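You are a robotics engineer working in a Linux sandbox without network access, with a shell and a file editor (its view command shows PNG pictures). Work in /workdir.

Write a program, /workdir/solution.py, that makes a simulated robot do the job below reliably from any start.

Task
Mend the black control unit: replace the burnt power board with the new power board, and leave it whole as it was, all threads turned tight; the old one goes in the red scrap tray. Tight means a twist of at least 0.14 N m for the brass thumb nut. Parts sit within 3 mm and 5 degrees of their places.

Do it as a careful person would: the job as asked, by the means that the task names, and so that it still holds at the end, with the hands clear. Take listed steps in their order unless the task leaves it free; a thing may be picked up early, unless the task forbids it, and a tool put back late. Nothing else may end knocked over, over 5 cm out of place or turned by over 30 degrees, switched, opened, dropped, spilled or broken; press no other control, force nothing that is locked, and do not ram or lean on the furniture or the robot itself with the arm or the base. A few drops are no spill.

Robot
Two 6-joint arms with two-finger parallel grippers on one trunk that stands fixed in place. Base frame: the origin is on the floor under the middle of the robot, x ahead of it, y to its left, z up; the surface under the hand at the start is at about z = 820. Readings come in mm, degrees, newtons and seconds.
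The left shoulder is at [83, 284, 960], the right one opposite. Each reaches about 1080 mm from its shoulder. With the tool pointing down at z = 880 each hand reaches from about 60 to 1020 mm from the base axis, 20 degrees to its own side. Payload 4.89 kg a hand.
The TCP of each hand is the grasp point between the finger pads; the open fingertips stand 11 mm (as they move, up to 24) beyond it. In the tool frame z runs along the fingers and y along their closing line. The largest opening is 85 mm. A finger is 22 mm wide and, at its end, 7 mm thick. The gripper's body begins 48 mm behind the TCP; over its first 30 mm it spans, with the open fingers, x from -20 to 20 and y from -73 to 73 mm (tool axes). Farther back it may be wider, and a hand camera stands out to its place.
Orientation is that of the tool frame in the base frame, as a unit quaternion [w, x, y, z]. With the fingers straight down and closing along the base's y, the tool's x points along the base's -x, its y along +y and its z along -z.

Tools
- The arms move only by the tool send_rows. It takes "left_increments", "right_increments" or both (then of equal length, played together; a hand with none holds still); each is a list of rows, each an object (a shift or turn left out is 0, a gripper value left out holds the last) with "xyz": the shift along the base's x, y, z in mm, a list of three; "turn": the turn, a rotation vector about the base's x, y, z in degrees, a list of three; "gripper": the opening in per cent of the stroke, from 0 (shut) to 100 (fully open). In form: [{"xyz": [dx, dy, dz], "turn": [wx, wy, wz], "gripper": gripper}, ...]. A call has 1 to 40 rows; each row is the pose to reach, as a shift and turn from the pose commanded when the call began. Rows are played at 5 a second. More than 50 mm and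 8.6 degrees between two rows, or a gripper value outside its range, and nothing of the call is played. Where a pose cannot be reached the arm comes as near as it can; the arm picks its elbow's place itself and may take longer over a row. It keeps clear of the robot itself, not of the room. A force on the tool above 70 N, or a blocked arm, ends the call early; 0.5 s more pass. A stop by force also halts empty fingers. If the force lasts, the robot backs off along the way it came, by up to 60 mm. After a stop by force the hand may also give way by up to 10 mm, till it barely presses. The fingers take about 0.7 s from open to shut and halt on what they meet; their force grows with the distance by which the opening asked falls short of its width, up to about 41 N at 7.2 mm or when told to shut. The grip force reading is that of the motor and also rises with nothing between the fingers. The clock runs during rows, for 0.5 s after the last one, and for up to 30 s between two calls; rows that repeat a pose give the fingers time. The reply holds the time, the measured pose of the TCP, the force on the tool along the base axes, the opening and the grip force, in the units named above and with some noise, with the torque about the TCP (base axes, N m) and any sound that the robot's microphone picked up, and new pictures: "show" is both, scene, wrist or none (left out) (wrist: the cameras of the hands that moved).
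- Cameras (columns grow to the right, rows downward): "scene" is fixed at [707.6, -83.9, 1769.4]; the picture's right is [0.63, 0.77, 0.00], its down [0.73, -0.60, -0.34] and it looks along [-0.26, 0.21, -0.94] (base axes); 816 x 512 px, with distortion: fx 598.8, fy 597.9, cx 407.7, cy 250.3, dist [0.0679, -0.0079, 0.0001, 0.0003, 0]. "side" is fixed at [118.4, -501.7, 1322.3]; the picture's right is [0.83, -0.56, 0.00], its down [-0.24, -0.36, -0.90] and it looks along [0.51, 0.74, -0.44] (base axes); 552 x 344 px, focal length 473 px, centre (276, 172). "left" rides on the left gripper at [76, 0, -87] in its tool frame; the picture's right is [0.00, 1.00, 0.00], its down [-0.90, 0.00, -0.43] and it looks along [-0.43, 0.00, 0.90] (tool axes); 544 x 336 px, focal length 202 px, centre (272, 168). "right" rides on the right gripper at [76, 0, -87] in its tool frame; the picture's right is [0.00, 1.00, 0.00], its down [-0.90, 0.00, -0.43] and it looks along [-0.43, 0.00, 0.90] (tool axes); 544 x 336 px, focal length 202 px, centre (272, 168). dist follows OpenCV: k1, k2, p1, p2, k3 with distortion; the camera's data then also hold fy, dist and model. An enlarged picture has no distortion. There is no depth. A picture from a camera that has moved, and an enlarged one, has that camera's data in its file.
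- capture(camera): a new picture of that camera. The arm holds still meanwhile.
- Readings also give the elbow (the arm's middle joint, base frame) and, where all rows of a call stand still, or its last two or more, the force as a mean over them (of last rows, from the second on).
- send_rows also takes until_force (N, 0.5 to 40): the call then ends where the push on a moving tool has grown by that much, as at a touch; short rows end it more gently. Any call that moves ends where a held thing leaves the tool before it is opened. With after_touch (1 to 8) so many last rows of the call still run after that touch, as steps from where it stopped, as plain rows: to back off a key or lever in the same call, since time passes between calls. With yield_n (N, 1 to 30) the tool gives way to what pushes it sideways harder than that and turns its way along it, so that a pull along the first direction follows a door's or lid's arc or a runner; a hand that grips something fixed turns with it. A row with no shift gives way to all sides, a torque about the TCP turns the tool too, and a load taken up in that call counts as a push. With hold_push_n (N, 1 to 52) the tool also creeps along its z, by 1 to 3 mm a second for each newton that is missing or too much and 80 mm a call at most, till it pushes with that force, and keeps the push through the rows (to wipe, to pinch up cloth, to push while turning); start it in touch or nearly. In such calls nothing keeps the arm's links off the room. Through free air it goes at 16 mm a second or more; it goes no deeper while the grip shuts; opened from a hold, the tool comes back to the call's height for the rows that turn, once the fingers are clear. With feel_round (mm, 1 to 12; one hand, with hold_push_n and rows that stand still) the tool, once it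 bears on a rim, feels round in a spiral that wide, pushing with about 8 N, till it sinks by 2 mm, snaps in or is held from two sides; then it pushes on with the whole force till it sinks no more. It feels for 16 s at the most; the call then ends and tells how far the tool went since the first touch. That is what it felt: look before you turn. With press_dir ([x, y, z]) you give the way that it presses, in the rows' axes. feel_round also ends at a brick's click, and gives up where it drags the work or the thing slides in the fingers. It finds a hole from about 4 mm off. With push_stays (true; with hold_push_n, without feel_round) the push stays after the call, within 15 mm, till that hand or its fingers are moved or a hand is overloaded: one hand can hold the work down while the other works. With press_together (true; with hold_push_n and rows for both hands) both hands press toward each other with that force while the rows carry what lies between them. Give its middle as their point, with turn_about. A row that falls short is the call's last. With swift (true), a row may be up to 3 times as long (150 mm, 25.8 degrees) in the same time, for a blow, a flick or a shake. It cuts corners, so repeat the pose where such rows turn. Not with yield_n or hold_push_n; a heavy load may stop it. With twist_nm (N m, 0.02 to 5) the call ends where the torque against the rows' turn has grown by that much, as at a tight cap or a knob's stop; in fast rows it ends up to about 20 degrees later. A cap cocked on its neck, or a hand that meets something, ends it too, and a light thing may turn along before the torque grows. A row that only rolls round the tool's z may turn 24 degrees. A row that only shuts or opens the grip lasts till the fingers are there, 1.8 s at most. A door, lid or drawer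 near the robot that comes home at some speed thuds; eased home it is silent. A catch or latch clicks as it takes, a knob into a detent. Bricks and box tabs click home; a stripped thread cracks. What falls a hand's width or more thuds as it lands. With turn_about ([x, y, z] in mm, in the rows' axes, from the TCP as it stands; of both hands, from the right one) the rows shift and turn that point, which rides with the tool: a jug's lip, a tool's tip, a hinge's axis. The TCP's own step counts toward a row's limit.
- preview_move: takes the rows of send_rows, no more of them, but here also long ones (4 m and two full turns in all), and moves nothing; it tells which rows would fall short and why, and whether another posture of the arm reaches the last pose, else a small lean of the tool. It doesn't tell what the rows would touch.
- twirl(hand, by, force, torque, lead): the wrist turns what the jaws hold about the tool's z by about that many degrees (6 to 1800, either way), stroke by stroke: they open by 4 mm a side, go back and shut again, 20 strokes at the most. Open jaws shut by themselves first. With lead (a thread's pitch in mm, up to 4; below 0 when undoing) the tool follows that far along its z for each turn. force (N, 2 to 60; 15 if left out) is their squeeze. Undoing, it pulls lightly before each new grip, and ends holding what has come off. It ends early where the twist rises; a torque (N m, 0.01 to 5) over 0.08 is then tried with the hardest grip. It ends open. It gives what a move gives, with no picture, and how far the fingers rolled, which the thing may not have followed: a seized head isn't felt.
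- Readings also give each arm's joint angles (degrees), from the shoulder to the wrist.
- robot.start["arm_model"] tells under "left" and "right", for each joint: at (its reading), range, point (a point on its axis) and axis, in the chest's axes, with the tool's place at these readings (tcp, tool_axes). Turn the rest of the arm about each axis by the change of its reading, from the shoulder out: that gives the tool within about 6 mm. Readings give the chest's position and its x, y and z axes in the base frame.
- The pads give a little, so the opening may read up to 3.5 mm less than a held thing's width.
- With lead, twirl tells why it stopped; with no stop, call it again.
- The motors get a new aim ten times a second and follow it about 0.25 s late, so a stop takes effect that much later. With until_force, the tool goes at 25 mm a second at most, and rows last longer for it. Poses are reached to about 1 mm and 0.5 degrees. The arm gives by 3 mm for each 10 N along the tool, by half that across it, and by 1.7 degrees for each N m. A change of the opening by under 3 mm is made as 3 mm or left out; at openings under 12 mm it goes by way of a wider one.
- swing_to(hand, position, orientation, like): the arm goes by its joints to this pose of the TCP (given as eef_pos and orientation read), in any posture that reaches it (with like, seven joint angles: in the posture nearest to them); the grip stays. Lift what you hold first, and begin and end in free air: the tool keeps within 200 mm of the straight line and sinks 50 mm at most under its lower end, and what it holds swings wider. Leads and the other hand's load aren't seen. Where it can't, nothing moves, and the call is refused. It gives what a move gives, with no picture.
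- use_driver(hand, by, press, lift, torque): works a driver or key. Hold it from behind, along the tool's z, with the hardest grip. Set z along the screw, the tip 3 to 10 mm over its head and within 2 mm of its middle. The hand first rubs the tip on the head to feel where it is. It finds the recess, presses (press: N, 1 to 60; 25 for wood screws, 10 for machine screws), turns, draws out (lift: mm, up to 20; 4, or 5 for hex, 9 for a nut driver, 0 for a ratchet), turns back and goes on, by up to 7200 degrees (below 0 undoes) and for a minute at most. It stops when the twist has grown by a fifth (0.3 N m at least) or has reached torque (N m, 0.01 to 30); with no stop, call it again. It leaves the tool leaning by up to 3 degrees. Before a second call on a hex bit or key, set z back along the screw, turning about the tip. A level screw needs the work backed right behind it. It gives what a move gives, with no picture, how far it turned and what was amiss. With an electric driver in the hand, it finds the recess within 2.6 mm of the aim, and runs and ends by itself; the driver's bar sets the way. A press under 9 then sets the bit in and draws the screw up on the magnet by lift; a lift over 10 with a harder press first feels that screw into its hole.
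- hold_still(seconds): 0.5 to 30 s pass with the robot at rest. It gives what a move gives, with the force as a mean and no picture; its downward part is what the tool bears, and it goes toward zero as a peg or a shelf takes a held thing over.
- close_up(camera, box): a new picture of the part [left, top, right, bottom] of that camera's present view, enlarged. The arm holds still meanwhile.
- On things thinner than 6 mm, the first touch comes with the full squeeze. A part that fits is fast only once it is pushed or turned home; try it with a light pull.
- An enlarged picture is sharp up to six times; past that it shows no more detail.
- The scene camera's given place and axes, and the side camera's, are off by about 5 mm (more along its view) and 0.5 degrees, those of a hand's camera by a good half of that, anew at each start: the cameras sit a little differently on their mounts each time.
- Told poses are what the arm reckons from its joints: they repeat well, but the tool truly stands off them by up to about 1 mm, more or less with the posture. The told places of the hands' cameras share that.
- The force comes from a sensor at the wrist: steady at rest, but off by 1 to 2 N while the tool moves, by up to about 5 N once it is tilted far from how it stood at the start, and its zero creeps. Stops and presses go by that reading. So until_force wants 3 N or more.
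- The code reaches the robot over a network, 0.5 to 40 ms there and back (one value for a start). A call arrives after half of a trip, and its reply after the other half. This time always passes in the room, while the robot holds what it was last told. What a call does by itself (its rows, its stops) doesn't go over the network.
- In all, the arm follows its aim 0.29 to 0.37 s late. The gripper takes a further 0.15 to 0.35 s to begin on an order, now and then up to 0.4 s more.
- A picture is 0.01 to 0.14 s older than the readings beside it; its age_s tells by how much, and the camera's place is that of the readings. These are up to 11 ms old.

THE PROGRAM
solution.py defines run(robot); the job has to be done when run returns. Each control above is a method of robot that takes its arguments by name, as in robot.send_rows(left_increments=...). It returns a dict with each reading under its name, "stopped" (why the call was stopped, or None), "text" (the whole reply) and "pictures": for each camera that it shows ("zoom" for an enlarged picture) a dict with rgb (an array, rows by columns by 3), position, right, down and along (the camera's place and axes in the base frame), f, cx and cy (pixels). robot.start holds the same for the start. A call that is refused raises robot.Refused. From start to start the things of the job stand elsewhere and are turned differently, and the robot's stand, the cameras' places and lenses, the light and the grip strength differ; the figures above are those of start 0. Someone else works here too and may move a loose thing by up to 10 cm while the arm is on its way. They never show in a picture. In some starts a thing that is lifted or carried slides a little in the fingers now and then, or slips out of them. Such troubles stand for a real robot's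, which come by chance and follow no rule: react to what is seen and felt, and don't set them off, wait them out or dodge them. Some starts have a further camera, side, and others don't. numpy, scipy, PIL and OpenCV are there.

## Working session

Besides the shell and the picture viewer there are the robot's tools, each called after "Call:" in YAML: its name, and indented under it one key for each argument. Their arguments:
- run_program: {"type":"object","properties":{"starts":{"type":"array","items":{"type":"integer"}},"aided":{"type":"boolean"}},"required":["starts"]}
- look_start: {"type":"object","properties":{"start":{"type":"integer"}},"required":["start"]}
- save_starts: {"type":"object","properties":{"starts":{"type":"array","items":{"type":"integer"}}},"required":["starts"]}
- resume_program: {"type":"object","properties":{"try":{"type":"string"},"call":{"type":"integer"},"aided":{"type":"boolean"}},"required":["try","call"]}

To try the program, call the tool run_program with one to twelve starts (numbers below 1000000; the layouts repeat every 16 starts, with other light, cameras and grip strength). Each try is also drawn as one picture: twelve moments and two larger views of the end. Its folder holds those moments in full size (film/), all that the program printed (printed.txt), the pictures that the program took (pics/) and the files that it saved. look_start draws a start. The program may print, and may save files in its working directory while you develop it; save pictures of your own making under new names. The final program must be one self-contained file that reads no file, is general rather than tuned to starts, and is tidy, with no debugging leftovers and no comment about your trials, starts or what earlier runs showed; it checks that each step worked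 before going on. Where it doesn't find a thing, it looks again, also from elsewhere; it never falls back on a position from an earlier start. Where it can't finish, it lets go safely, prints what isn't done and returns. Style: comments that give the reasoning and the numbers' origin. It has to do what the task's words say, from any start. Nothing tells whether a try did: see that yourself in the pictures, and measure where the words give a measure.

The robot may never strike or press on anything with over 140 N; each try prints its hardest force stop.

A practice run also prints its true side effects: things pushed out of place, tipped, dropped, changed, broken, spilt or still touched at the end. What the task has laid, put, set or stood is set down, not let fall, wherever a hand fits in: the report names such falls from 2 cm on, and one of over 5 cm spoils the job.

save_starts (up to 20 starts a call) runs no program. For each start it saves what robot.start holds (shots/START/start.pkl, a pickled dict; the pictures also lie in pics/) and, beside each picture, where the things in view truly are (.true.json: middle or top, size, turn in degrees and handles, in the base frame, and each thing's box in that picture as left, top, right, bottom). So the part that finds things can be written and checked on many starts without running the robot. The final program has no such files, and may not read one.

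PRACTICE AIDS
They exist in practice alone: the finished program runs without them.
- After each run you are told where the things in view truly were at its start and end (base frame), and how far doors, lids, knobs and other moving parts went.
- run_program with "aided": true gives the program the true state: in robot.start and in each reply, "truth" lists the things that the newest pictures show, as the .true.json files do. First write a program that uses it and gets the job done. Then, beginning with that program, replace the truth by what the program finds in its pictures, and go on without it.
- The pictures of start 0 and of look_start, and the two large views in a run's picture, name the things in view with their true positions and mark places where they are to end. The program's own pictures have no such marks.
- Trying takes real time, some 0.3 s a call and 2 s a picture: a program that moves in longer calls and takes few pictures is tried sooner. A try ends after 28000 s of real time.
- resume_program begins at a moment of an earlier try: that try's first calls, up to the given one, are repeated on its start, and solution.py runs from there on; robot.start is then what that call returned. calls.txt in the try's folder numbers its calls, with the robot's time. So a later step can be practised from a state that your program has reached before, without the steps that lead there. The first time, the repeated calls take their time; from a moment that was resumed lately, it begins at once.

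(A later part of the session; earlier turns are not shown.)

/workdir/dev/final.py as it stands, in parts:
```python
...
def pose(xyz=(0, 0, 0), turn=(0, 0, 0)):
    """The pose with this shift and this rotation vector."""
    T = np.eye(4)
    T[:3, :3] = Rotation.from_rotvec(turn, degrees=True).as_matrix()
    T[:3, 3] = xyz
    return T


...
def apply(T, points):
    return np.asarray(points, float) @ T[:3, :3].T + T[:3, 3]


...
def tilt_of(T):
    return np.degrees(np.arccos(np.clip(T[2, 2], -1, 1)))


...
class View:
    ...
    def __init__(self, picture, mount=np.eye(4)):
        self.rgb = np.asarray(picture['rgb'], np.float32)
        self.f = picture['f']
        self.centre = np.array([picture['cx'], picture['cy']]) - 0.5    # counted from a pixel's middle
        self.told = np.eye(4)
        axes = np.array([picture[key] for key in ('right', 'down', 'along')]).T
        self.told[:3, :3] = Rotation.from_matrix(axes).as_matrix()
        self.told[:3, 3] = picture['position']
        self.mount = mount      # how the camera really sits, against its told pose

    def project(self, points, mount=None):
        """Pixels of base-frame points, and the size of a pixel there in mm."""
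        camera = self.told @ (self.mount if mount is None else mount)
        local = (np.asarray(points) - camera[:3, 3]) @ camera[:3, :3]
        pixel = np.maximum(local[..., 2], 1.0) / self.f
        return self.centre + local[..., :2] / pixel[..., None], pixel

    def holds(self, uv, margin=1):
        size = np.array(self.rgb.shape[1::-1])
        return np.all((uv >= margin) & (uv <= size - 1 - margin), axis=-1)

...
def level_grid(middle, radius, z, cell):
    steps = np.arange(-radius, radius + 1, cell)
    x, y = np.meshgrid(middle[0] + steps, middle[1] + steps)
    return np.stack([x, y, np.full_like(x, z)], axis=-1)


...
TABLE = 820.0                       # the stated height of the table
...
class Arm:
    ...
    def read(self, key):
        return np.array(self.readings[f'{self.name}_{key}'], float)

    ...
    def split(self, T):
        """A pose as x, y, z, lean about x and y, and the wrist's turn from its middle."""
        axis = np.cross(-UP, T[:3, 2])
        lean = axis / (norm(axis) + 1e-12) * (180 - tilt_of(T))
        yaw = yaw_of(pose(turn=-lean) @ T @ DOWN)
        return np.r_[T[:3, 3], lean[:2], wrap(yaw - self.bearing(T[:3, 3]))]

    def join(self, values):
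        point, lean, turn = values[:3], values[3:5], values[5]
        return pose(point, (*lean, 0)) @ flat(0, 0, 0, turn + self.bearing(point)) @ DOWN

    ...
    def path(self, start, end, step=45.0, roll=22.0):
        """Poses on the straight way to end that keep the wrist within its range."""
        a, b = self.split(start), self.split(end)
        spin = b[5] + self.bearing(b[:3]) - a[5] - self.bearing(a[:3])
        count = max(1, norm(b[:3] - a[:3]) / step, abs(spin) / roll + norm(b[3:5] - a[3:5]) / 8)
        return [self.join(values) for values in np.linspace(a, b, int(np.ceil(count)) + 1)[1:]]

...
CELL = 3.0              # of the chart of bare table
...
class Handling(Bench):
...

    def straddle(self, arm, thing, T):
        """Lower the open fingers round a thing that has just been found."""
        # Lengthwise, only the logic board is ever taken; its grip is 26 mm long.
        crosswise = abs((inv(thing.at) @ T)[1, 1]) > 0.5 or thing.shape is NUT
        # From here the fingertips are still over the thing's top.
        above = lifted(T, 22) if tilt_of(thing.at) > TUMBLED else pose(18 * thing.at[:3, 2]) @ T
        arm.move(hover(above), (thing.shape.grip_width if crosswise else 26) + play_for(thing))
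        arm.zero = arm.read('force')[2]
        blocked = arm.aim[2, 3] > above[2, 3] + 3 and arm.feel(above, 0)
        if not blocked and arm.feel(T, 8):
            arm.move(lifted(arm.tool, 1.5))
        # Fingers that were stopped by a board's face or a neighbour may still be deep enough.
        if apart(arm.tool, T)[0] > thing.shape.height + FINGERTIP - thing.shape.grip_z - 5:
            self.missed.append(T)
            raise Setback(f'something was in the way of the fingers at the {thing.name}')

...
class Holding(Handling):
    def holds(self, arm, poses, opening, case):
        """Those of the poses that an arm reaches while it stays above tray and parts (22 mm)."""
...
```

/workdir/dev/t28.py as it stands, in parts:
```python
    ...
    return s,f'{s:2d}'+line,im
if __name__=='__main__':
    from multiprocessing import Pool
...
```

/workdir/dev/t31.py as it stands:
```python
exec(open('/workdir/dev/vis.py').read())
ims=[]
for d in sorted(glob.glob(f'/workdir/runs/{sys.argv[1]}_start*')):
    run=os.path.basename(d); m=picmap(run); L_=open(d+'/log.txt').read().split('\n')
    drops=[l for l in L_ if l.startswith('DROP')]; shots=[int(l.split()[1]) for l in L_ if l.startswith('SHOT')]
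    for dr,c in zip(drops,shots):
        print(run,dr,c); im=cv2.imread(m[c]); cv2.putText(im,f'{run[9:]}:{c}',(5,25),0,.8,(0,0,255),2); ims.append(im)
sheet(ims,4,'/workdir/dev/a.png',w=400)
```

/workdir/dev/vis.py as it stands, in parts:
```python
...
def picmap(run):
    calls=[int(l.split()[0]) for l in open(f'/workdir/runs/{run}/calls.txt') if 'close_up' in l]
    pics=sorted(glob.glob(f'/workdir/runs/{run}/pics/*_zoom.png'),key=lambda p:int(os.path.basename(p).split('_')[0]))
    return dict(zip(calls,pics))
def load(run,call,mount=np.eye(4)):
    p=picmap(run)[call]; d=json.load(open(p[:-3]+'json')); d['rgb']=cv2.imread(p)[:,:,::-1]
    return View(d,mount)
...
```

Call:
run_program:
  starts: [2,1,5,7,8,9,11,15]

```text
start 2: the program ran to its end; ended at 525 s after 358 calls; force stops 0; side effects: none; picture: runs/032_start2/film.png
truly, at the start (base frame, mm): control unit case middle [562.0, -63.0, 850.0], turned 23.0 degrees; new power board middle [420.0, -5.0, 831.0], turned -144.0 degrees; control unit lid middle [556.0, -65.0, 870.0], turned 23.0 degrees; brass thumb nut middle [509.0, -86.0, 875.0], turned 23.0 degrees; brass thumb nut middle [604.0, -45.0, 875.0], turned 23.0 degrees; ctl scrap top [502.0, 99.0, 824.0], turned -45.0 degrees; steel parts dish middle [608.0, 184.0, 841.0], turned -45.0 degrees; red scrap tray middle [502.0, 99.0, 831.0], turned -45.0 degrees; soft paint brush middle [750.0, 255.0, 828.0], turned -37.0 degrees
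truly, at the end (base frame, mm): control unit case middle [562.0, -62.0, 850.0], turned 23.0 degrees; new power board middle [420.0, -5.0, 831.0], turned -144.0 degrees; control unit lid middle [786.0, -149.0, 829.0], turned 15.0 degrees; blue logic board middle [609.0, -147.0, 827.0], turned 21.0 degrees; brass thumb nut middle [645.0, -269.0, 828.0], turned -7.0 degrees; brass thumb nut middle [636.0, 67.0, 828.0], turned 22.0 degrees; burnt power board middle [557.0, -64.0, 835.0], turned 23.0 degrees; ctl scrap top [502.0, 99.0, 824.0], turned -45.0 degrees; clear glass fuse middle [751.0, 46.0, 825.0], turned -33.0 degrees; red scrap tray middle [502.0, 99.0, 831.0], turned -45.0 degrees; power lock switch middle [830.0, 8.0, 853.0], turned to -13.0 degrees (shut -13.0, open 13.0); test throttle box middle [852.0, -18.0, 834.0], turned -45.0 degrees; smoky glass fuse middle [770.0, 79.0, 825.0], turned -59.0 degrees; throttle knob middle [865.0, -26.0, 860.0], turned to 0.0 degrees (shut 0.0, open 230.0); steel parts dish middle [608.0, 184.0, 841.0], turned -45.0 degrees; throttle lead middle [940.0, -53.0, 827.0]
truly, parts that move: power lock switch turns from -13 (shut) to 13 (open) degrees: -13 at the start, -13 to -13 on the way, -13 at the end; throttle knob turns from 0 (shut) to 230 (open) degrees: 0 at the start, 0 to 0 on the way, 0 at the end
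Trying again: dropped.
Trying again: dropped.
Trying again: dropped.
Trying again: the logic board is not in the fingers.
Stopped the logic board is not in the fingers

start 1: the program ran to its end; ended at 1414 s after 1160 calls; force stops 0; side effects: ctl logic is still touched; picture: runs/032_start1/film.png
truly, at the start (base frame, mm): control unit case middle [650.0, -72.0, 850.0], turned -35.0 degrees; new power board middle [447.0, -32.0, 831.0], turned 91.0 degrees; control unit lid middle [645.0, -69.0, 870.0], turned -35.0 degrees; brass thumb nut middle [602.0, -39.0, 875.0], turned -35.0 degrees; brass thumb nut middle [687.0, -98.0, 875.0], turned -35.0 degrees; ctl scrap top [467.0, 134.0, 824.0], turned -45.0 degrees; steel parts dish middle [573.0, 219.0, 841.0], turned -45.0 degrees; soft paint brush middle [714.0, 290.0, 828.0], turned -37.0 degrees; red scrap tray middle [467.0, 134.0, 831.0], turned -45.0 degrees; smoky glass fuse middle [735.0, 115.0, 825.0], turned -59.0 degrees; clear glass fuse middle [716.0, 82.0, 825.0], turned -33.0 degrees; wash bowl middle [753.0, 428.0, 854.0], turned -45.0 degrees; lab beaker middle [863.0, 269.0, 867.0], turned -45.0 degrees; power lock switch middle [795.0, 44.0, 853.0], turned to -13.0 degrees (shut -13.0, open 13.0); throttle knob middle [829.0, 9.0, 860.0], turned to 0.0 degrees (shut 0.0, open 230.0); scrubbing brush middle [887.0, 371.0, 837.0], turned -25.0 degrees
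truly, at the end (base frame, mm): control unit case middle [648.0, -71.0, 850.0], turned -33.0 degrees; new power board middle [445.0, -33.0, 831.0], turned 94.0 degrees; control unit lid middle [772.0, -181.0, 829.0], turned -30.0 degrees; blue logic board middle [701.0, -16.0, 896.0], turned -4.0 degrees; brass thumb nut middle [529.0, 9.0, 828.0], turned 103.0 degrees; brass thumb nut middle [784.0, -60.0, 828.0], turned -112.0 degrees; burnt power board middle [643.0, -68.0, 835.0], turned -34.0 degrees; ctl scrap top [467.0, 134.0, 824.0], turned -45.0 degrees; power lock switch middle [795.0, 44.0, 853.0], turned to -13.0 degrees (shut -13.0, open 13.0); clear glass fuse middle [716.0, 82.0, 825.0], turned -33.0 degrees; throttle knob middle [829.0, 9.0, 860.0], turned to 0.0 degrees (shut 0.0, open 230.0); test throttle box middle [817.0, 18.0, 834.0], turned -45.0 degrees; smoky glass fuse middle [735.0, 115.0, 825.0], turned -59.0 degrees; spare motor controller middle [905.0, 85.0, 838.0], turned -45.0 degrees; spare blue output wire middle [966.0, -4.0, 828.0]; steel parts dish middle [573.0, 219.0, 841.0], turned -45.0 degrees
truly, parts that move: power lock switch turns from -13 (shut) to 13 (open) degrees: -13 at the start, -13 to -13 on the way, -13 at the end; throttle knob turns from 0 (shut) to 230 (open) degrees: 0 at the start, 0 to 0 on the way, 0 at the end
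Trying again: dropped.
Trying again: dropped.
Trying again: dropped.
Trying again: dropped.
Trying again: dropped.
Trying again: dropped.
Trying again: dropped.
Trying again: dropped.
Trying again: dropped.
Trying again: dropped.
Trying again: dropped.
Trying again: the right arm did not get where it was sent (None).
Stopped the right arm did not get where it was sent (None)

start 5: the program ran to its end; ended at 639 s after 469 calls; force stops 0; side effects: none; picture: runs/032_start5/film.png
truly, at the start (base frame, mm): control unit case middle [579.0, -96.0, 850.0], turned -7.0 degrees; new power board middle [703.0, -21.0, 831.0], turned -77.0 degrees; control unit lid middle [572.0, -95.0, 870.0], turned -7.0 degrees; brass thumb nut middle [521.0, -89.0, 875.0], turned -7.0 degrees; brass thumb nut middle [624.0, -101.0, 875.0], turned -7.0 degrees; ctl scrap top [413.0, 5.0, 824.0], turned -45.0 degrees; steel parts dish middle [608.0, 184.0, 841.0], turned -45.0 degrees; red scrap tray middle [413.0, 5.0, 831.0], turned -45.0 degrees; soft paint brush middle [749.0, 255.0, 828.0], turned -37.0 degrees; clear glass fuse middle [751.0, 47.0, 825.0], turned -33.0 degrees; smoky glass fuse middle [770.0, 79.0, 825.0], turned -59.0 degrees
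truly, at the end (base frame, mm): control unit case middle [579.0, -95.0, 850.0], turned -8.0 degrees; new power board middle [703.0, -21.0, 831.0], turned -77.0 degrees; control unit lid middle [565.0, -13.0, 851.0], turned -14.0 degrees; blue logic board middle [572.0, -94.0, 854.0], turned -8.0 degrees; brass thumb nut middle [475.0, 93.0, 828.0], turned 6.0 degrees; brass thumb nut middle [663.0, -196.0, 828.0], turned -11.0 degrees; burnt power board middle [572.0, -94.0, 835.0], turned -8.0 degrees; ctl scrap top [413.0, 5.0, 824.0], turned -45.0 degrees
truly, parts that move: power lock switch turns from -13 (shut) to 13 (open) degrees: -13 at the start, -13 to -13 on the way, -13 at the end; throttle knob turns from 0 (shut) to 230 (open) degrees: 0 at the start, 0 to 0 on the way, 0 at the end
Trying again: dropped.
Trying again: the lid is nowhere to be seen.
Stopped the lid is nowhere to be seen

start 7: the program ran to its end; ended at 608 s after 436 calls; force stops 0; side effects: none; picture: runs/032_start7/film.png
truly, at the start (base frame, mm): control unit case middle [694.0, -164.0, 850.0], turned -108.0 degrees; new power board middle [598.0, -33.0, 831.0], turned -126.0 degrees; control unit lid middle [696.0, -158.0, 870.0], turned -108.0 degrees; brass thumb nut middle [711.0, -108.0, 875.0], turned -108.0 degrees; brass thumb nut middle [680.0, -207.0, 875.0], turned -108.0 degrees; ctl scrap top [482.0, 52.0, 824.0], turned -54.0 degrees; steel parts dish middle [608.0, 184.0, 841.0], turned -45.0 degrees; red scrap tray middle [482.0, 52.0, 831.0], turned -54.0 degrees; clear glass fuse middle [751.0, 46.0, 825.0], turned -33.0 degrees; smoky glass fuse middle [770.0, 79.0, 825.0], turned -59.0 degrees; soft paint brush middle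 [750.0, 255.0, 828.0], turned -37.0 degrees; power lock switch middle [830.0, 8.0, 853.0], turned to -13.0 degrees (shut -13.0, open 13.0); throttle knob middle [865.0, -26.0, 860.0], turned to 0.0 degrees (shut 0.0, open 230.0)
truly, at the end (base frame, mm): control unit case middle [692.0, -163.0, 850.0], turned -108.0 degrees; new power board middle [597.0, -32.0, 831.0], turned -125.0 degrees; control unit lid middle [747.0, -237.0, 851.0], turned -103.0 degrees; blue logic board middle [694.0, -157.0, 854.0], turned -108.0 degrees; brass thumb nut middle [752.0, -41.0, 828.0], turned -123.0 degrees; brass thumb nut middle [640.0, -273.0, 828.0], turned -157.0 degrees; burnt power board middle [694.0, -157.0, 835.0], turned -108.0 degrees; ctl scrap top [482.0, 52.0, 824.0], turned -54.0 degrees; throttle knob middle [865.0, -26.0, 860.0], turned to 0.0 degrees (shut 0.0, open 230.0); test throttle box middle [852.0, -18.0, 834.0], turned -45.0 degrees; power lock switch middle [830.0, 8.0, 853.0], turned to -13.0 degrees (shut -13.0, open 13.0); throttle lead middle [940.0, -53.0, 827.0]; clear glass fuse middle [751.0, 46.0, 825.0], turned -33.0 degrees; spare blue output wire middle [1001.0, -40.0, 828.0]; smoky glass fuse middle [770.0, 79.0, 825.0], turned -59.0 degrees; blue spade socket middle [1046.0, -91.0, 826.0], turned 45.0 degrees
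truly, parts that move: power lock switch turns from -13 (shut) to 13 (open) degrees: -13 at the start, -13 to -13 on the way, -13 at the end; throttle knob turns from 0 (shut) to 230 (open) degrees: 0 at the start, 0 to 0 on the way, 0 at the end
Trying again: dropped.
Trying again: dropped.
Trying again: dropped.
Trying again: something was in the way of the fingers at the lid.
Stopped something was in the way of the fingers at the lid

start 8: the program ran to its end; ended at 646 s after 474 calls; force stops 0; side effects: none; picture: runs/032_start8/film.png
truly, at the start (base frame, mm): control unit case middle [787.0, -122.0, 850.0], turned -15.0 degrees; new power board middle [616.0, -53.0, 831.0], turned 6.0 degrees; control unit lid middle [781.0, -120.0, 870.0], turned -15.0 degrees; brass thumb nut middle [731.0, -107.0, 875.0], turned -15.0 degrees; brass thumb nut middle [831.0, -134.0, 875.0], turned -15.0 degrees; ctl scrap top [459.0, 58.0, 824.0], turned -45.0 degrees; steel parts dish middle [608.0, 184.0, 841.0], turned -45.0 degrees; red scrap tray middle [459.0, 58.0, 831.0], turned -45.0 degrees; soft paint brush middle [750.0, 255.0, 828.0], turned -37.0 degrees; clear glass fuse middle [751.0, 46.0, 825.0], turned -33.0 degrees; smoky glass fuse middle [770.0, 79.0, 825.0], turned -59.0 degrees; power lock switch middle [830.0, 8.0, 853.0], turned to -13.0 degrees (shut -13.0, open 13.0); wash bowl middle [788.0, 392.0, 854.0], turned -45.0 degrees; lab beaker middle [898.0, 233.0, 867.0], turned -45.0 degrees; throttle knob middle [865.0, -26.0, 860.0], turned to 0.0 degrees (shut 0.0, open 230.0); test throttle box middle [852.0, -18.0, 834.0], turned -45.0 degrees
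truly, at the end (base frame, mm): control unit case middle [787.0, -123.0, 850.0], turned -15.0 degrees; new power board middle [616.0, -53.0, 831.0], turned 6.0 degrees; control unit lid middle [791.0, -197.0, 851.0], turned -15.0 degrees; blue logic board middle [781.0, -121.0, 854.0], turned -15.0 degrees; brass thumb nut middle [647.0, -138.0, 828.0], turned 125.0 degrees; brass thumb nut middle [830.0, -319.0, 828.0], turned -61.0 degrees; ctl scrap top [459.0, 58.0, 824.0], turned -45.0 degrees
truly, parts that move: power lock switch turns from -13 (shut) to 13 (open) degrees: -13 at the start, -13 to -13 on the way, -13 at the end; throttle knob turns from 0 (shut) to 230 (open) degrees: 0 at the start, 0 to 0 on the way, 0 at the end
Trying again: dropped.
Trying again: the lid is nowhere to be seen.
Stopped the lid is nowhere to be seen

start 9: the program ran to its end; ended at 652 s after 475 calls; force stops 0; side effects: none; picture: runs/032_start9/film.png
truly, at the start (base frame, mm): control unit case middle [747.0, -153.0, 850.0], turned -106.0 degrees; new power board middle [646.0, -1.0, 831.0], turned 38.0 degrees; control unit lid middle [749.0, -147.0, 870.0], turned -106.0 degrees; brass thumb nut middle [764.0, -97.0, 875.0], turned -106.0 degrees; brass thumb nut middle [735.0, -197.0, 875.0], turned -106.0 degrees; ctl scrap top [735.0, 141.0, 824.0], turned -96.0 degrees; red scrap tray middle [735.0, 141.0, 831.0], turned -96.0 degrees; throttle knob middle [943.0, -180.0, 860.0], turned to 0.0 degrees (shut 0.0, open 230.0)
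truly, at the end (base frame, mm): control unit case middle [748.0, -154.0, 850.0], turned -106.0 degrees; new power board middle [646.0, -1.0, 831.0], turned 38.0 degrees; control unit lid middle [814.0, -180.0, 851.0], turned -106.0 degrees; blue logic board middle [750.0, -148.0, 854.0], turned -106.0 degrees; brass thumb nut middle [799.0, -30.0, 828.0], turned -133.0 degrees; brass thumb nut middle [634.0, -213.0, 828.0], turned -115.0 degrees; burnt power board middle [750.0, -148.0, 835.0], turned -106.0 degrees; ctl scrap top [735.0, 141.0, 824.0], turned -96.0 degrees
truly, parts that move: throttle knob turns from 0 (shut) to 230 (open) degrees: 0 at the start, 0 to 0 on the way, 0 at the end; power lock switch turns from -13 (shut) to 13 (open) degrees: -13 at the start, -13 to -13 on the way, -13 at the end
Trying again: dropped.
Trying again: the lid is nowhere to be seen.
Stopped the lid is nowhere to be seen

start 11: the program ran to its end; ended at 788 s after 590 calls; force stops 0; side effects: none; picture: runs/032_start11/film.png
truly, at the start (base frame, mm): control unit case middle [635.0, -159.0, 850.0], turned -48.0 degrees; new power board middle [650.0, -23.0, 831.0], turned 128.0 degrees; control unit lid middle [630.0, -154.0, 870.0], turned -48.0 degrees; brass thumb nut middle [596.0, -115.0, 875.0], turned -48.0 degrees; brass thumb nut middle [665.0, -192.0, 875.0], turned -48.0 degrees; ctl scrap top [459.0, 21.0, 824.0], turned 85.0 degrees; steel parts dish middle [608.0, 184.0, 841.0], turned -45.0 degrees; red scrap tray middle [459.0, 21.0, 831.0], turned 85.0 degrees; clear glass fuse middle [751.0, 47.0, 825.0], turned -33.0 degrees; smoky glass fuse middle [770.0, 79.0, 825.0], turned -59.0 degrees; power lock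 switch middle [830.0, 9.0, 853.0], turned to -13.0 degrees (shut -13.0, open 13.0); soft paint brush middle [749.0, 255.0, 828.0], turned -37.0 degrees; throttle knob middle [865.0, -26.0, 860.0], turned to 0.0 degrees (shut 0.0, open 230.0); test throttle box middle [852.0, -17.0, 834.0], turned -45.0 degrees
truly, at the end (base frame, mm): control unit case middle [635.0, -159.0, 850.0], turned -48.0 degrees; new power board middle [652.0, -20.0, 831.0], turned 124.0 degrees; control unit lid middle [734.0, -197.0, 851.0], turned -89.0 degrees; blue logic board middle [631.0, -154.0, 854.0], turned -48.0 degrees; brass thumb nut middle [559.0, -31.0, 828.0], turned 106.0 degrees; brass thumb nut middle [783.0, -174.0, 828.0], turned -104.0 degrees; ctl scrap top [459.0, 21.0, 824.0], turned 85.0 degrees; throttle knob middle [865.0, -26.0, 860.0], turned to 0.0 degrees (shut 0.0, open 230.0); test throttle box middle [852.0, -17.0, 834.0], turned -45.0 degrees; power lock switch middle [830.0, 9.0, 853.0], turned to -13.0 degrees (shut -13.0, open 13.0); throttle lead middle [940.0, -52.0, 827.0]; clear glass fuse middle [751.0, 47.0, 825.0], turned -33.0 degrees; smoky glass fuse middle [770.0, 79.0, 825.0], turned -59.0 degrees; spare blue output wire middle [1001.0, -39.0, 828.0]; spare motor controller middle [940.0, 50.0, 838.0], turned -45.0 degrees; blue spade socket middle [1046.0, -91.0, 826.0], turned 45.0 degrees
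truly, parts that move: power lock switch turns from -13 (shut) to 13 (open) degrees: -13 at the start, -13 to -13 on the way, -13 at the end; throttle knob turns from 0 (shut) to 230 (open) degrees: 0 at the start, 0 to 0 on the way, 0 at the end
Trying again: dropped.
Trying again: dropped.
Trying again: dropped.
Trying again: dropped.
Trying again: dropped.
Trying again: dropped.
Trying again: something was in the way of the fingers at the lid.
Stopped something was in the way of the fingers at the lid

start 15: the program ran to its end; ended at 502 s after 305 calls; force stops 0; side effects: none; picture: runs/032_start15/film.png
truly, at the start (base frame, mm): control unit case middle [704.0, -73.0, 850.0], turned 28.0 degrees; new power board middle [558.0, -24.0, 831.0], turned -88.0 degrees; control unit lid middle [699.0, -76.0, 870.0], turned 28.0 degrees; brass thumb nut middle [653.0, -101.0, 875.0], turned 28.0 degrees; brass thumb nut middle [745.0, -51.0, 875.0], turned 28.0 degrees; ctl scrap top [467.0, 73.0, 824.0], turned -150.0 degrees; steel parts dish middle [643.0, 219.0, 841.0], turned -45.0 degrees; red scrap tray middle [467.0, 73.0, 831.0], turned -150.0 degrees; clear glass fuse middle [787.0, 82.0, 825.0], turned -33.0 degrees; smoky glass fuse middle [805.0, 115.0, 825.0], turned -59.0 degrees; soft paint brush middle [785.0, 290.0, 828.0], turned -37.0 degrees
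truly, at the end (base frame, mm): control unit case middle [703.0, -69.0, 850.0], turned 28.0 degrees; new power board middle [558.0, -24.0, 831.0], turned -88.0 degrees; control unit lid middle [791.0, -178.0, 829.0], turned 15.0 degrees; blue logic board middle [721.0, -146.0, 832.0], turned 27.0 degrees; brass thumb nut middle [742.0, -282.0, 828.0], turned -19.0 degrees; brass thumb nut middle [817.0, -27.0, 828.0], turned 13.0 degrees; burnt power board middle [697.0, -72.0, 835.0], turned 28.0 degrees; ctl scrap top [467.0, 73.0, 824.0], turned -150.0 degrees; test throttle box middle [887.0, 18.0, 834.0], turned -45.0 degrees; throttle knob middle [900.0, 9.0, 860.0], turned to 0.0 degrees (shut 0.0, open 230.0); power lock switch middle [866.0, 44.0, 853.0], turned to -13.0 degrees (shut -13.0, open 13.0); clear glass fuse middle [787.0, 82.0, 825.0], turned -33.0 degrees; smoky glass fuse middle [805.0, 115.0, 825.0], turned -59.0 degrees; throttle lead middle [976.0, -17.0, 827.0]; red scrap tray middle [467.0, 73.0, 831.0], turned -150.0 degrees; spare motor controller middle [976.0, 85.0, 838.0], turned -45.0 degrees
truly, parts that move: power lock switch turns from -13 (shut) to 13 (open) degrees: -13 at the start, -13 to -13 on the way, -13 at the end; throttle knob turns from 0 (shut) to 230 (open) degrees: 0 at the start, 0 to 0 on the way, 0 at the end
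Trying again: dropped.
Trying again: dropped.
Trying again: something was in the way of the fingers at the logic board.
Stopped something was in the way of the fingers at the logic board
```

```bash
cd /workdir; cp dev/final_v30.py solution.py; python dev/t31.py 032 | cut -c5-
```

```text
start1 DROP 155 lid [-75.06  68.83  59.29] 157
start1 DROP 560 lid [108.77  -2.7  -87.22] 562
start1 DROP 613 lid [-41.64  65.22  -5.07] 615
start1 DROP 786 lid [ 10.12  41.51 -24.32] 788
start1 DROP 822 lid [-35.3  -61.05  -4.92] 824
start1 DROP 877 lid [-114.13    0.33   36.3 ] 879
start1 DROP 962 logic board [ 27.21 -66.27  10.84] 964
start1 DROP 998 logic board [-56.64  18.73  -2.08] 1000
start1 DROP 1052 logic board [ 16.31 -49.63  13.03] 1054
start1 DROP 1088 logic board [ 16.14  31.81 -12.24] 1090
start1 DROP 1124 logic board [24.59 66.47 36.79] 1126
start11 DROP 154 lid [-16.36   2.94   4.65] 156
start11 DROP 210 lid [-42.68 -28.92 -12.19] 212
start11 DROP 289 lid [-105.79   35.53   36.18] 291
start11 DROP 345 lid [ -3.36  89.97 -20.25] 347
start11 DROP 400 lid [15.41 -8.22 -2.  ] 402
start11 DROP 454 lid [ 66.88  24.91 -50.86] 456
start15 DROP 185 logic board [-22.29  24.46 -10.47] 187
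start15 DROP 240 logic board [-10.78 -22.49 -20.13] 242
start2 DROP 181 logic board [-38.11   0.9  -14.8 ] 183
start2 DROP 273 logic board [-28.77 -52.86 -33.08] 275
start2 DROP 309 logic board [ 15.39 -44.36   3.14] 311
start5 DROP 150 lid [-20.28  27.12  -9.37] 152
start7 DROP 153 lid [  7.19 -34.91 -28.14] 155
start7 DROP 208 lid [-53.31 -58.56  -4.07] 210
start7 DROP 300 lid [67.18 58.66 19.66] 302
start8 DROP 155 lid [ 15.14 -13.64   0.24] 157
start9 DROP 156 lid [18.59 25.34  1.38] 158
```

View /workdir/dev/a.png

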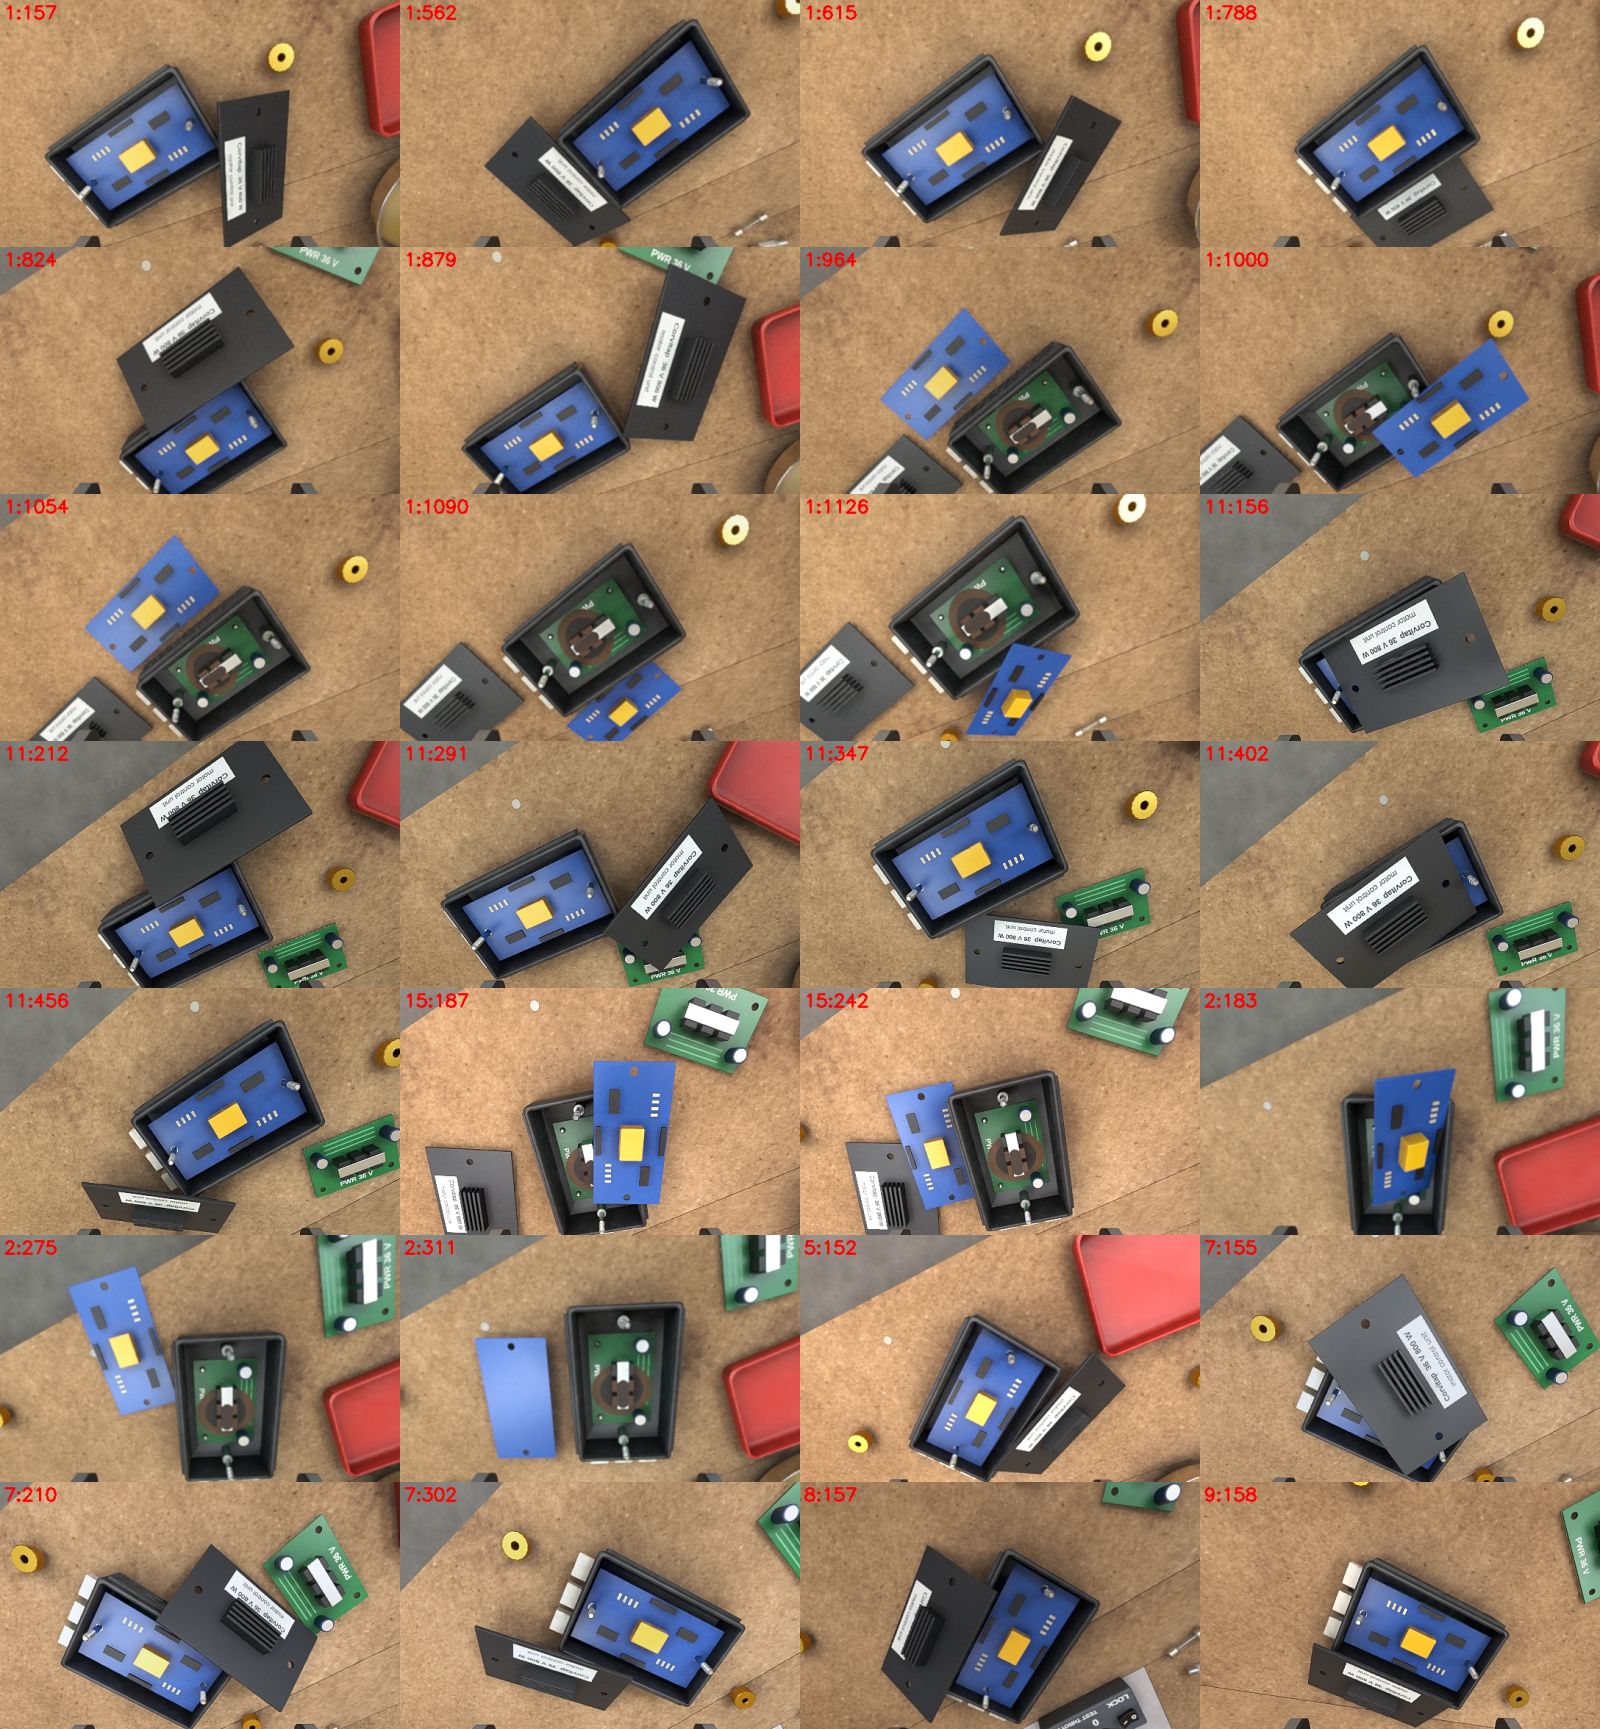

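```bash
cd /workdir/dev; cat > ds.py <<'E'
exec(open('/workdir/dev/vis.py').read())
import zlib,time
NAMES=['case','tray','new power board','burnt power board','logic board','lid','n1','n2']
def drops(pattern):
    """(run, state, index of the part, views) for each drop."""
    out=[]
    for d in sorted(glob.glob(f'/workdir/runs/{pattern}')):
        run=os.path.basename(d); lines=open(d+'/log.txt').read().split('\n'); m=picmap(run)
        for c,blob in pickle.load(open(d+'/states.pkl','rb')).items():
            s=pickle.loads(zlib.decompress(blob))
            if not s['tag'].startswith('dropped'): continue
            end=min([int(l.split()[0]) for l in lines if 'straddle' in l and l.split()[0].isdigit() and int(l.split()[0])>c]+[c+70])
            views=[]
            for k in sorted(m):
                if c-1<=k<end:
                    j=json.load(open(m[k][:-3]+'json'))
                    if j['position'][2]<1180 and all(norm(np.subtract(j['position'],v.told[:3,3]))>25 for v in views) and norm(np.subtract(j['position'][:2],s['things'][0]['at'][:2,3]))<230 and (j['f']<420):
                        v=load(run,k,s['arms']['right']['mount']); v.call=k; views.append(v)
            out.append((run,c,s,s['stray'],views[:4]))
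    return out
if __name__=='__main__':
    for run,c,s,i,views in drops('03[12]_start*'): print(run,c,NAMES[i],[(v.call,round(v.f)) for v in views])
E
python ds.py | cut -c1-120
```

```text
031_start11 213 new power board [(212, 366), (227, 202), (231, 202)]
031_start11 268 new power board [(267, 366), (278, 202), (282, 202), (286, 202)]
031_start11 304 new power board [(303, 366), (307, 202), (315, 202), (319, 202)]
031_start11 360 new power board [(359, 366), (363, 202), (373, 202), (375, 202)]
031_start200 214 new power board [(213, 366), (217, 202), (224, 202), (228, 202)]
031_start202 209 new power board [(208, 366), (230, 202), (236, 202), (242, 202)]
031_start209 248 new power board [(247, 366), (251, 202), (262, 202), (264, 202)]
031_start211 248 new power board [(247, 366), (258, 202), (262, 202), (266, 202)]
031_start213 216 new power board [(215, 366), (233, 202), (238, 202), (244, 202)]
031_start215 224 new power board [(223, 366), (227, 202), (245, 202), (251, 202)]
031_start5 212 new power board [(211, 366), (226, 202), (228, 202), (230, 202)]
031_start7 215 new power board [(214, 366), (228, 202), (230, 202), (232, 202)]
031_start9 217 new power board [(216, 366), (232, 202), (234, 202), (236, 202)]
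032_start1 158 lid [(157, 366), (161, 202), (183, 202), (189, 202)]
032_start1 563 lid [(562, 366), (571, 202), (575, 202), (579, 202)]
032_start1 616 lid [(615, 366), (619, 202), (641, 202), (647, 202)]
032_start1 789 lid [(788, 366), (799, 202), (803, 202), (807, 202)]
032_start1 825 lid [(824, 366), (828, 202), (837, 414), (843, 202)]
032_start1 880 lid [(879, 366), (883, 202), (894, 202), (898, 202)]
032_start1 965 logic board [(964, 366), (968, 202), (979, 202), (983, 202)]
032_start1 1001 logic board [(1000, 366), (1004, 202), (1015, 202), (1019, 202)]
032_start1 1055 logic board [(1054, 366), (1058, 202), (1065, 202), (1069, 202)]
032_start1 1091 logic board [(1090, 366), (1101, 202), (1105, 202), (1109, 202)]
032_start1 1127 logic board [(1126, 366), (1130, 202), (1142, 202), (1146, 202)]
032_start11 157 lid [(156, 366), (169, 371), (177, 202), (179, 367)]
032_start11 213 lid [(212, 366), (216, 202), (222, 419), (238, 202)]
032_start11 292 lid [(291, 366), (295, 202), (307, 202), (311, 202)]
032_start11 348 lid [(347, 366), (351, 202), (358, 202), (360, 388)]
032_start11 403 lid [(402, 366), (417, 202), (419, 361), (423, 336)]
032_start11 457 lid [(456, 366), (460, 202), (470, 419), (482, 202)]
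032_start15 188 logic board [(187, 366), (198, 202), (202, 202), (206, 202)]
032_start15 243 logic board [(242, 366), (264, 202), (271, 202), (275, 202)]
032_start2 184 logic board [(183, 366), (209, 202), (215, 202), (221, 202)]
032_start2 276 logic board [(275, 366), (279, 202), (286, 202), (290, 202)]
032_start2 312 logic board [(311, 366), (322, 202), (326, 202), (330, 202)]
032_start5 153 lid [(152, 366), (178, 202), (184, 202), (190, 202)]
032_start7 156 lid [(155, 366), (163, 412), (168, 365), (174, 202)]
032_start7 211 lid [(210, 366), (214, 202), (236, 202), (242, 202)]
032_start7 303 lid [(302, 366), (306, 202), (312, 417), (316, 414)]
032_start8 158 lid [(157, 366), (183, 202), (189, 202), (195, 202)]
032_start9 159 lid [(158, 366), (184, 202), (190, 202), (196, 202)]
```

```bash
cd /workdir/dev; cat > lie.py <<'E'
exec(open('/workdir/dev/ds.py').read().split("if __name__")[0])
def block(half, bottom, top, colour, at=(0, 0)):
    return np.r_[at, (bottom + top) / 2], np.r_[half, (top - bottom) / 2], colour
BODY = {
 'power': [block((42, 29), 0, 2.5, 'metal'), block((42, 29), 2.5, 4, 'green'), block((21, 9.5), 4, 20.6, 'metal'),
           *(block((4.5, 4.5), 4, 20.3, 'any', (x, 16.1)) for x in (-33.2, 33.2))],
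 'logic': [block((59, 30), 0, 1.7, 'blue'), block((12.85, 8.85), 1.7, 13.8, 'brass')],
 'lid': [block((65, 42), 2, 6, 'dark'), block((35, 11), 6, 6.6, 'white', (0, -27)), block((24, 10), 6, 19, 'dark')],
 'nut': [block((10, 10), 0, 17, 'brass')], 'tray': [block((67.5, 50), 0, 22, 'red')],
 'case': [block((65, 42), 0, 4, 'dark'), block((6.5, 30), 8, 22, 'white', (71.5, 0)),
          *(b for s in (-1, 1) for b in (block((65, 3), 0, 43, 'dark', (0, 42 * s)), block((1.5, 42), 0, 43, 'dark', (63.5 * s, 0)),
                                         block((4.5, 4.5), 4, 27.6, 'white', (52 * s, 0)), block((2, 2), 4, 60, 'white', (52 * s, 0))))]}
KIND = ['case', 'tray', 'power', 'power', 'logic', 'lid', 'nut', 'nut']
def clearance(points, solids):
    room = points[..., 2] - TABLE
    for T, half, _ in solids:
        beyond = abs(apply(inv(T), points)) - half
        room = np.minimum(room, beyond.max(axis=-1))
    return room
def skin(body, step):
    rows = []
    for (middle, half, colour), axis, side in itertools.product(body, range(3), (-1, 1)):
        counts = np.ceil(2 * half / step).astype(int)
        ticks = [(2 * np.arange(n) + 1) / n - 1 for n in counts]
        ticks[axis] = [side]
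        normal = side * np.eye(3)[axis]
        area = np.prod(np.delete(np.maximum(2 * half / counts, 5), axis))
        for share in itertools.product(*ticks):
            p = middle + half * share
            if not any(np.all(abs(p + 0.1 * normal - m) < h) for m, h, _ in body):
                rows.append((p, normal * area, colour))
    return [np.array(c) for c in zip(*rows)]
COL = ['green', 'blue', 'brass', 'dark', 'white', 'metal', 'any']
def evidence(view, solids, isbare):
    camera = view.told @ view.mount
    v, u = np.indices(view.rgb.shape[:2])
    rays = np.dstack([(u - view.centre[0]) / view.f, (v - view.centre[1]) / view.f, np.ones_like(u)]) @ camera[:3, :3].T
    depth = (TABLE - camera[2, 3]) / np.minimum(rays[..., 2], -0.01)
    ground = camera[:3, 3] + rays * depth[..., None]
    maps = view.colours(ground)
    known = {name: np.zeros(u.shape, np.uint8) for name in maps}
    known['dark'][~isbare(ground)] = known['white'][~isbare(ground)] = 1
    for T, half, colour in solids:
        ends = (np.multiply.outer((-1, 1), half) - apply(inv(T), camera[:3, 3]))[:, None, None] / (rays @ T[:3, :3])
        near = ends.min(axis=0).max(axis=-1)
        hit = near < ends.max(axis=0).min(axis=-1)
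        depth = np.where(hit, np.minimum(depth, near), depth)
        for name in ('dark', 'white') if colour in ('metal', 'any') else (colour,): known[name] |= hit
    px = np.median(view.project(ground)[1]); k = 2 * int(4 / px) + 1
    for name in maps: maps[name] = np.minimum(maps[name], 1 - 0.5 * cv2.dilate(known[name], np.ones((k, k))))
    maps['metal'] = np.maximum(maps['dark'], maps['white']); maps['any'] = np.full(u.shape, .5)
    return camera, np.float32([maps[n] for n in COL]), depth.astype(np.float32), px
WEIGHT = dict(green=1, blue=1, brass=3, dark=0.7, white=3, metal=0.7, any=0)
def settle_pose(views, body, solids, place, isbare, rng=np.random.default_rng(0), dbg=None):
    ev = [evidence(v, solids, isbare) for v in views]
    if dbg is not None: dbg['ev'] = ev
    corners = np.array([m + h * s for m, h, _ in body for s in itertools.product((-1, 0, 1), (-1, 0, 1), (-1, 1))])
    def scorer(step, blur):
        points, normals, colours = skin(body, step); ci = np.array([COL.index(c) for c in colours])
        normals = normals * np.array([WEIGHT[c] for c in colours])[:, None]
        P4 = np.float32(np.c_[points, np.ones(len(points))].T); offs = np.float32(np.sum(points * normals, axis=1)); normals = np.float32(normals)
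        soft = []
        for camera, maps, depth, px in ev:
            k = 2 * int(blur / px / 2 + .5) + 1
            m = np.array([2 * cv2.GaussianBlur(cv2.dilate(x, np.ones((k, k))), (0, 0), max(blur / px / 1.5, .5)) - 1 for x in maps])
            m[:, [0, -1]] = m[:, :, [0, -1]] = 0; soft.append(m)
        def score(poses, prior=True):
            total = 0
            for view, (camera, _, depth, _), m in zip(views, ev, soft):
                x, y, z = np.moveaxis(np.float32(inv(camera) @ poses)[:, :3] @ P4, 1, 0)
                u = np.clip(x / z * view.f + np.float32(view.centre[0] + .5), 0, depth.shape[1] - 1).astype(np.int32)
                v = np.clip(y / z * view.f + np.float32(view.centre[1] + .5), 0, depth.shape[0] - 1).astype(np.int32)
                eye = np.float32((inv(poses) @ camera[:, 3])[:, :3])
                facing = np.maximum(eye @ normals.T - offs, 0) / norm(eye, axis=1, keepdims=True)
                total = total + np.sum(m[ci, v, u] * facing * (z < depth[v, u] + 4), axis=1)
            total = total / len(views)
            if prior:
                room = clearance(corners @ poses[:, :3, :3].transpose(0, 2, 1) + poses[:, None, :3, 3], solids).min(axis=1)
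                total -= 25 * np.maximum(abs(room) - 1 - blur / 2, 0)
            return total
        return score, points, ci
    # seeds
    score, points, ci = scorer(14, 5)
    space = np.r_[place[:2], TABLE] + rng.uniform((-170, -170, 0), (170, 170, 75), (400000, 3))
    main = [COL.index(c) for c in {b[2] for b in body} - {'any'}]
    seeds = []
    for c in main:
        votes = 0
        for view, (camera, maps, depth, px) in zip(views, ev):
            uv, pixel = view.project(space); u, v = np.clip(np.rint(uv), 0, np.subtract(depth.shape[::-1], 1)).astype(int).T
            m = cv2.dilate(maps[c], np.ones((2 * int(2 / px) + 1,) * 2))
            votes = votes + (m[v, u] > .6) * view.holds(uv)
        n = 12000
        if votes.max() == 0: continue
        w = votes.astype(float) ** 6; at = space[rng.choice(len(space), n, p=w / w.sum())]
        poses = np.tile(np.eye(4), (n, 1, 1)); poses[:, :3, :3] = Rotation.random(n, rng).as_matrix()
        poses[:, :3, 3] = at - np.einsum('nij,nj->ni', poses[:, :3, :3], rng.choice(points[ci == c], n))
        seeds.append(poses)
    if not seeds: return None, 0
    poses = np.concatenate(seeds)
    for step, blur, keep, rounds, kids in ((14, 5, 300, 6, 10), (10, 3, 60, 8, 20), (7, 1.5, 12, 10, 40), (4, 0.6, 3, 12, 60)):
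        score = scorer(step, blur)[0]
        s = np.concatenate([score(p) for p in np.array_split(poses, len(poses) // 2000 + 1)]); poses = poses[np.argsort(-s)[:keep]]
        for r in range(rounds):
            n = len(poses) * kids; size = blur * 2 ** rng.uniform(-1.5, 1.5, (n, 1)); size[::kids] = 0
            D = np.tile(np.eye(4), (n, 1, 1)); D[:, :3, :3] = Rotation.from_rotvec(rng.normal(0, 1.5, (n, 3)) * size, degrees=True).as_matrix()
            pivot = rng.choice(corners, n)
            D[:, :3, 3] = rng.normal(0, .6, (n, 3)) * size + pivot - np.einsum('nij,nj->ni', D[:, :3, :3], pivot)
            trial = np.repeat(poses, kids, axis=0) @ D; s = score(trial).reshape(-1, kids)
            poses = trial.reshape(-1, kids, 4, 4)[np.arange(len(poses)), s.argmax(axis=1)]
    s = s.max(axis=1)
    return poses[s.argmax()], s.max()
def draw_body(im, view, body, T, k=1):
    for m, h, c in body[:1] + body[2 if len(body) > 3 else 1:3]:
        cs = np.array(list(itertools.product((-1, 1), repeat=3))); uv = (view.project(apply(T, m + h * cs))[0] + .5) * k
        for i, j in itertools.combinations(range(8), 2):
            if np.sum(cs[i] != cs[j]) == 1: cv2.line(im, tuple(np.int32(uv[i])), tuple(np.int32(uv[j])), (0, 0, 255) if m[2] < 5 else (255, 0, 255), 1)
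def setup(s, i):
    solids = [(t['at'] @ pose(m), h, c) for j, t in enumerate(s['things']) if j != i and t['at'] is not None and norm((t['at'] - s['things'][i]['at'])[:2, 3]) < 300 for m, h, c in BODY[KIND[j]]]
    grid = level_grid((700, -120), 630, TABLE, CELL); bare = np.unpackbits(s['bare'])[:grid[..., 0].size].reshape(grid.shape[:2]).astype(bool)
    def isbare(p):
        cells = np.rint((p[..., 1::-1] - grid[0, 0, 1::-1]) / CELL).astype(int); return bare[tuple(np.moveaxis(np.clip(cells, 0, len(bare) - 1), -1, 0))]
    return solids, isbare
def crop(view, body, T, size=200):
    uv, px = view.project(T[:3, 3]); k = size / (190 / px)
    im = cv2.resize(view.rgb[..., ::-1].astype(np.uint8), None, fx=k, fy=k, interpolation=cv2.INTER_CUBIC); draw_body(im, view, body, T, k)
    return cv2.getRectSubPix(im, (size, size), tuple(map(float, uv * k)))
def job(a):
    run, c, s, i, views = a; solids, isbare = setup(s, i); t = time.time(); body = BODY[KIND[i]]
    T, q = settle_pose(views, body, solids, s['things'][i]['at'][:3, 3], isbare, np.random.default_rng(int(os.environ.get('SEED', 0))))
    im = np.hstack([crop(v, body, T) for v in views[:2]]); cv2.putText(im, f'{run[9:]}:{c} {tilt_of(T):.0f}', (3, 15), 0, .55, (255, 255, 255), 2)
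    return f'{run[9:]}:{c} {KIND[i]} q {q:.0f} tilt {tilt_of(T):.0f} mid {apply(T, (0, 0, 11 if i == 2 else 9)).round()} t {time.time() - t:.0f}', im
if __name__ == '__main__':
    import multiprocessing as mp
    res = mp.Pool(min(8, os.cpu_count())).map(job, drops(sys.argv[1]))
    ims = [r[1] for r in res]; print('\n'.join(r[0] for r in res))
    while len(ims) % 4: ims.append(ims[0] * 0)
    cv2.imwrite('/workdir/dev/a.png', np.vstack([np.hstack(ims[i:i + 4]) for i in range(0, len(ims), 4)]))
E
nproc; OMP_NUM_THREADS=1 python lie.py '031_start*'
```

```text
2
11:213 power q 4562 tilt 14 mid [ 632. -147.  849.] t 8
11:268 power q 5135 tilt 2 mid [ 536. -174.  832.] t 9
11:304 power q 2705 tilt 23 mid [580. -25. 841.] t 8
11:360 power q 5060 tilt 176 mid [713. -72. 829.] t 7
200:214 power q 4128 tilt 12 mid [ 781. -122.  844.] t 7
202:209 power q 3127 tilt 46 mid [600. -73. 862.] t 9
209:248 power q 4455 tilt 175 mid [ 545. -147.  831.] t 7
211:248 power q 4481 tilt 2 mid [ 807. -111.  876.] t 8
213:216 power q 1111 tilt 54 mid [ 567. -103.  855.] t 9
215:224 power q 1650 tilt 37 mid [714. -61. 853.] t 9
5:212 power q 4764 tilt 176 mid [579.  27. 830.] t 8
7:215 power q 808 tilt 144 mid [ 588. -316.  834.] t 10
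9:217 power q 1541 tilt 135 mid [ 875. -209.  835.] t 7
```

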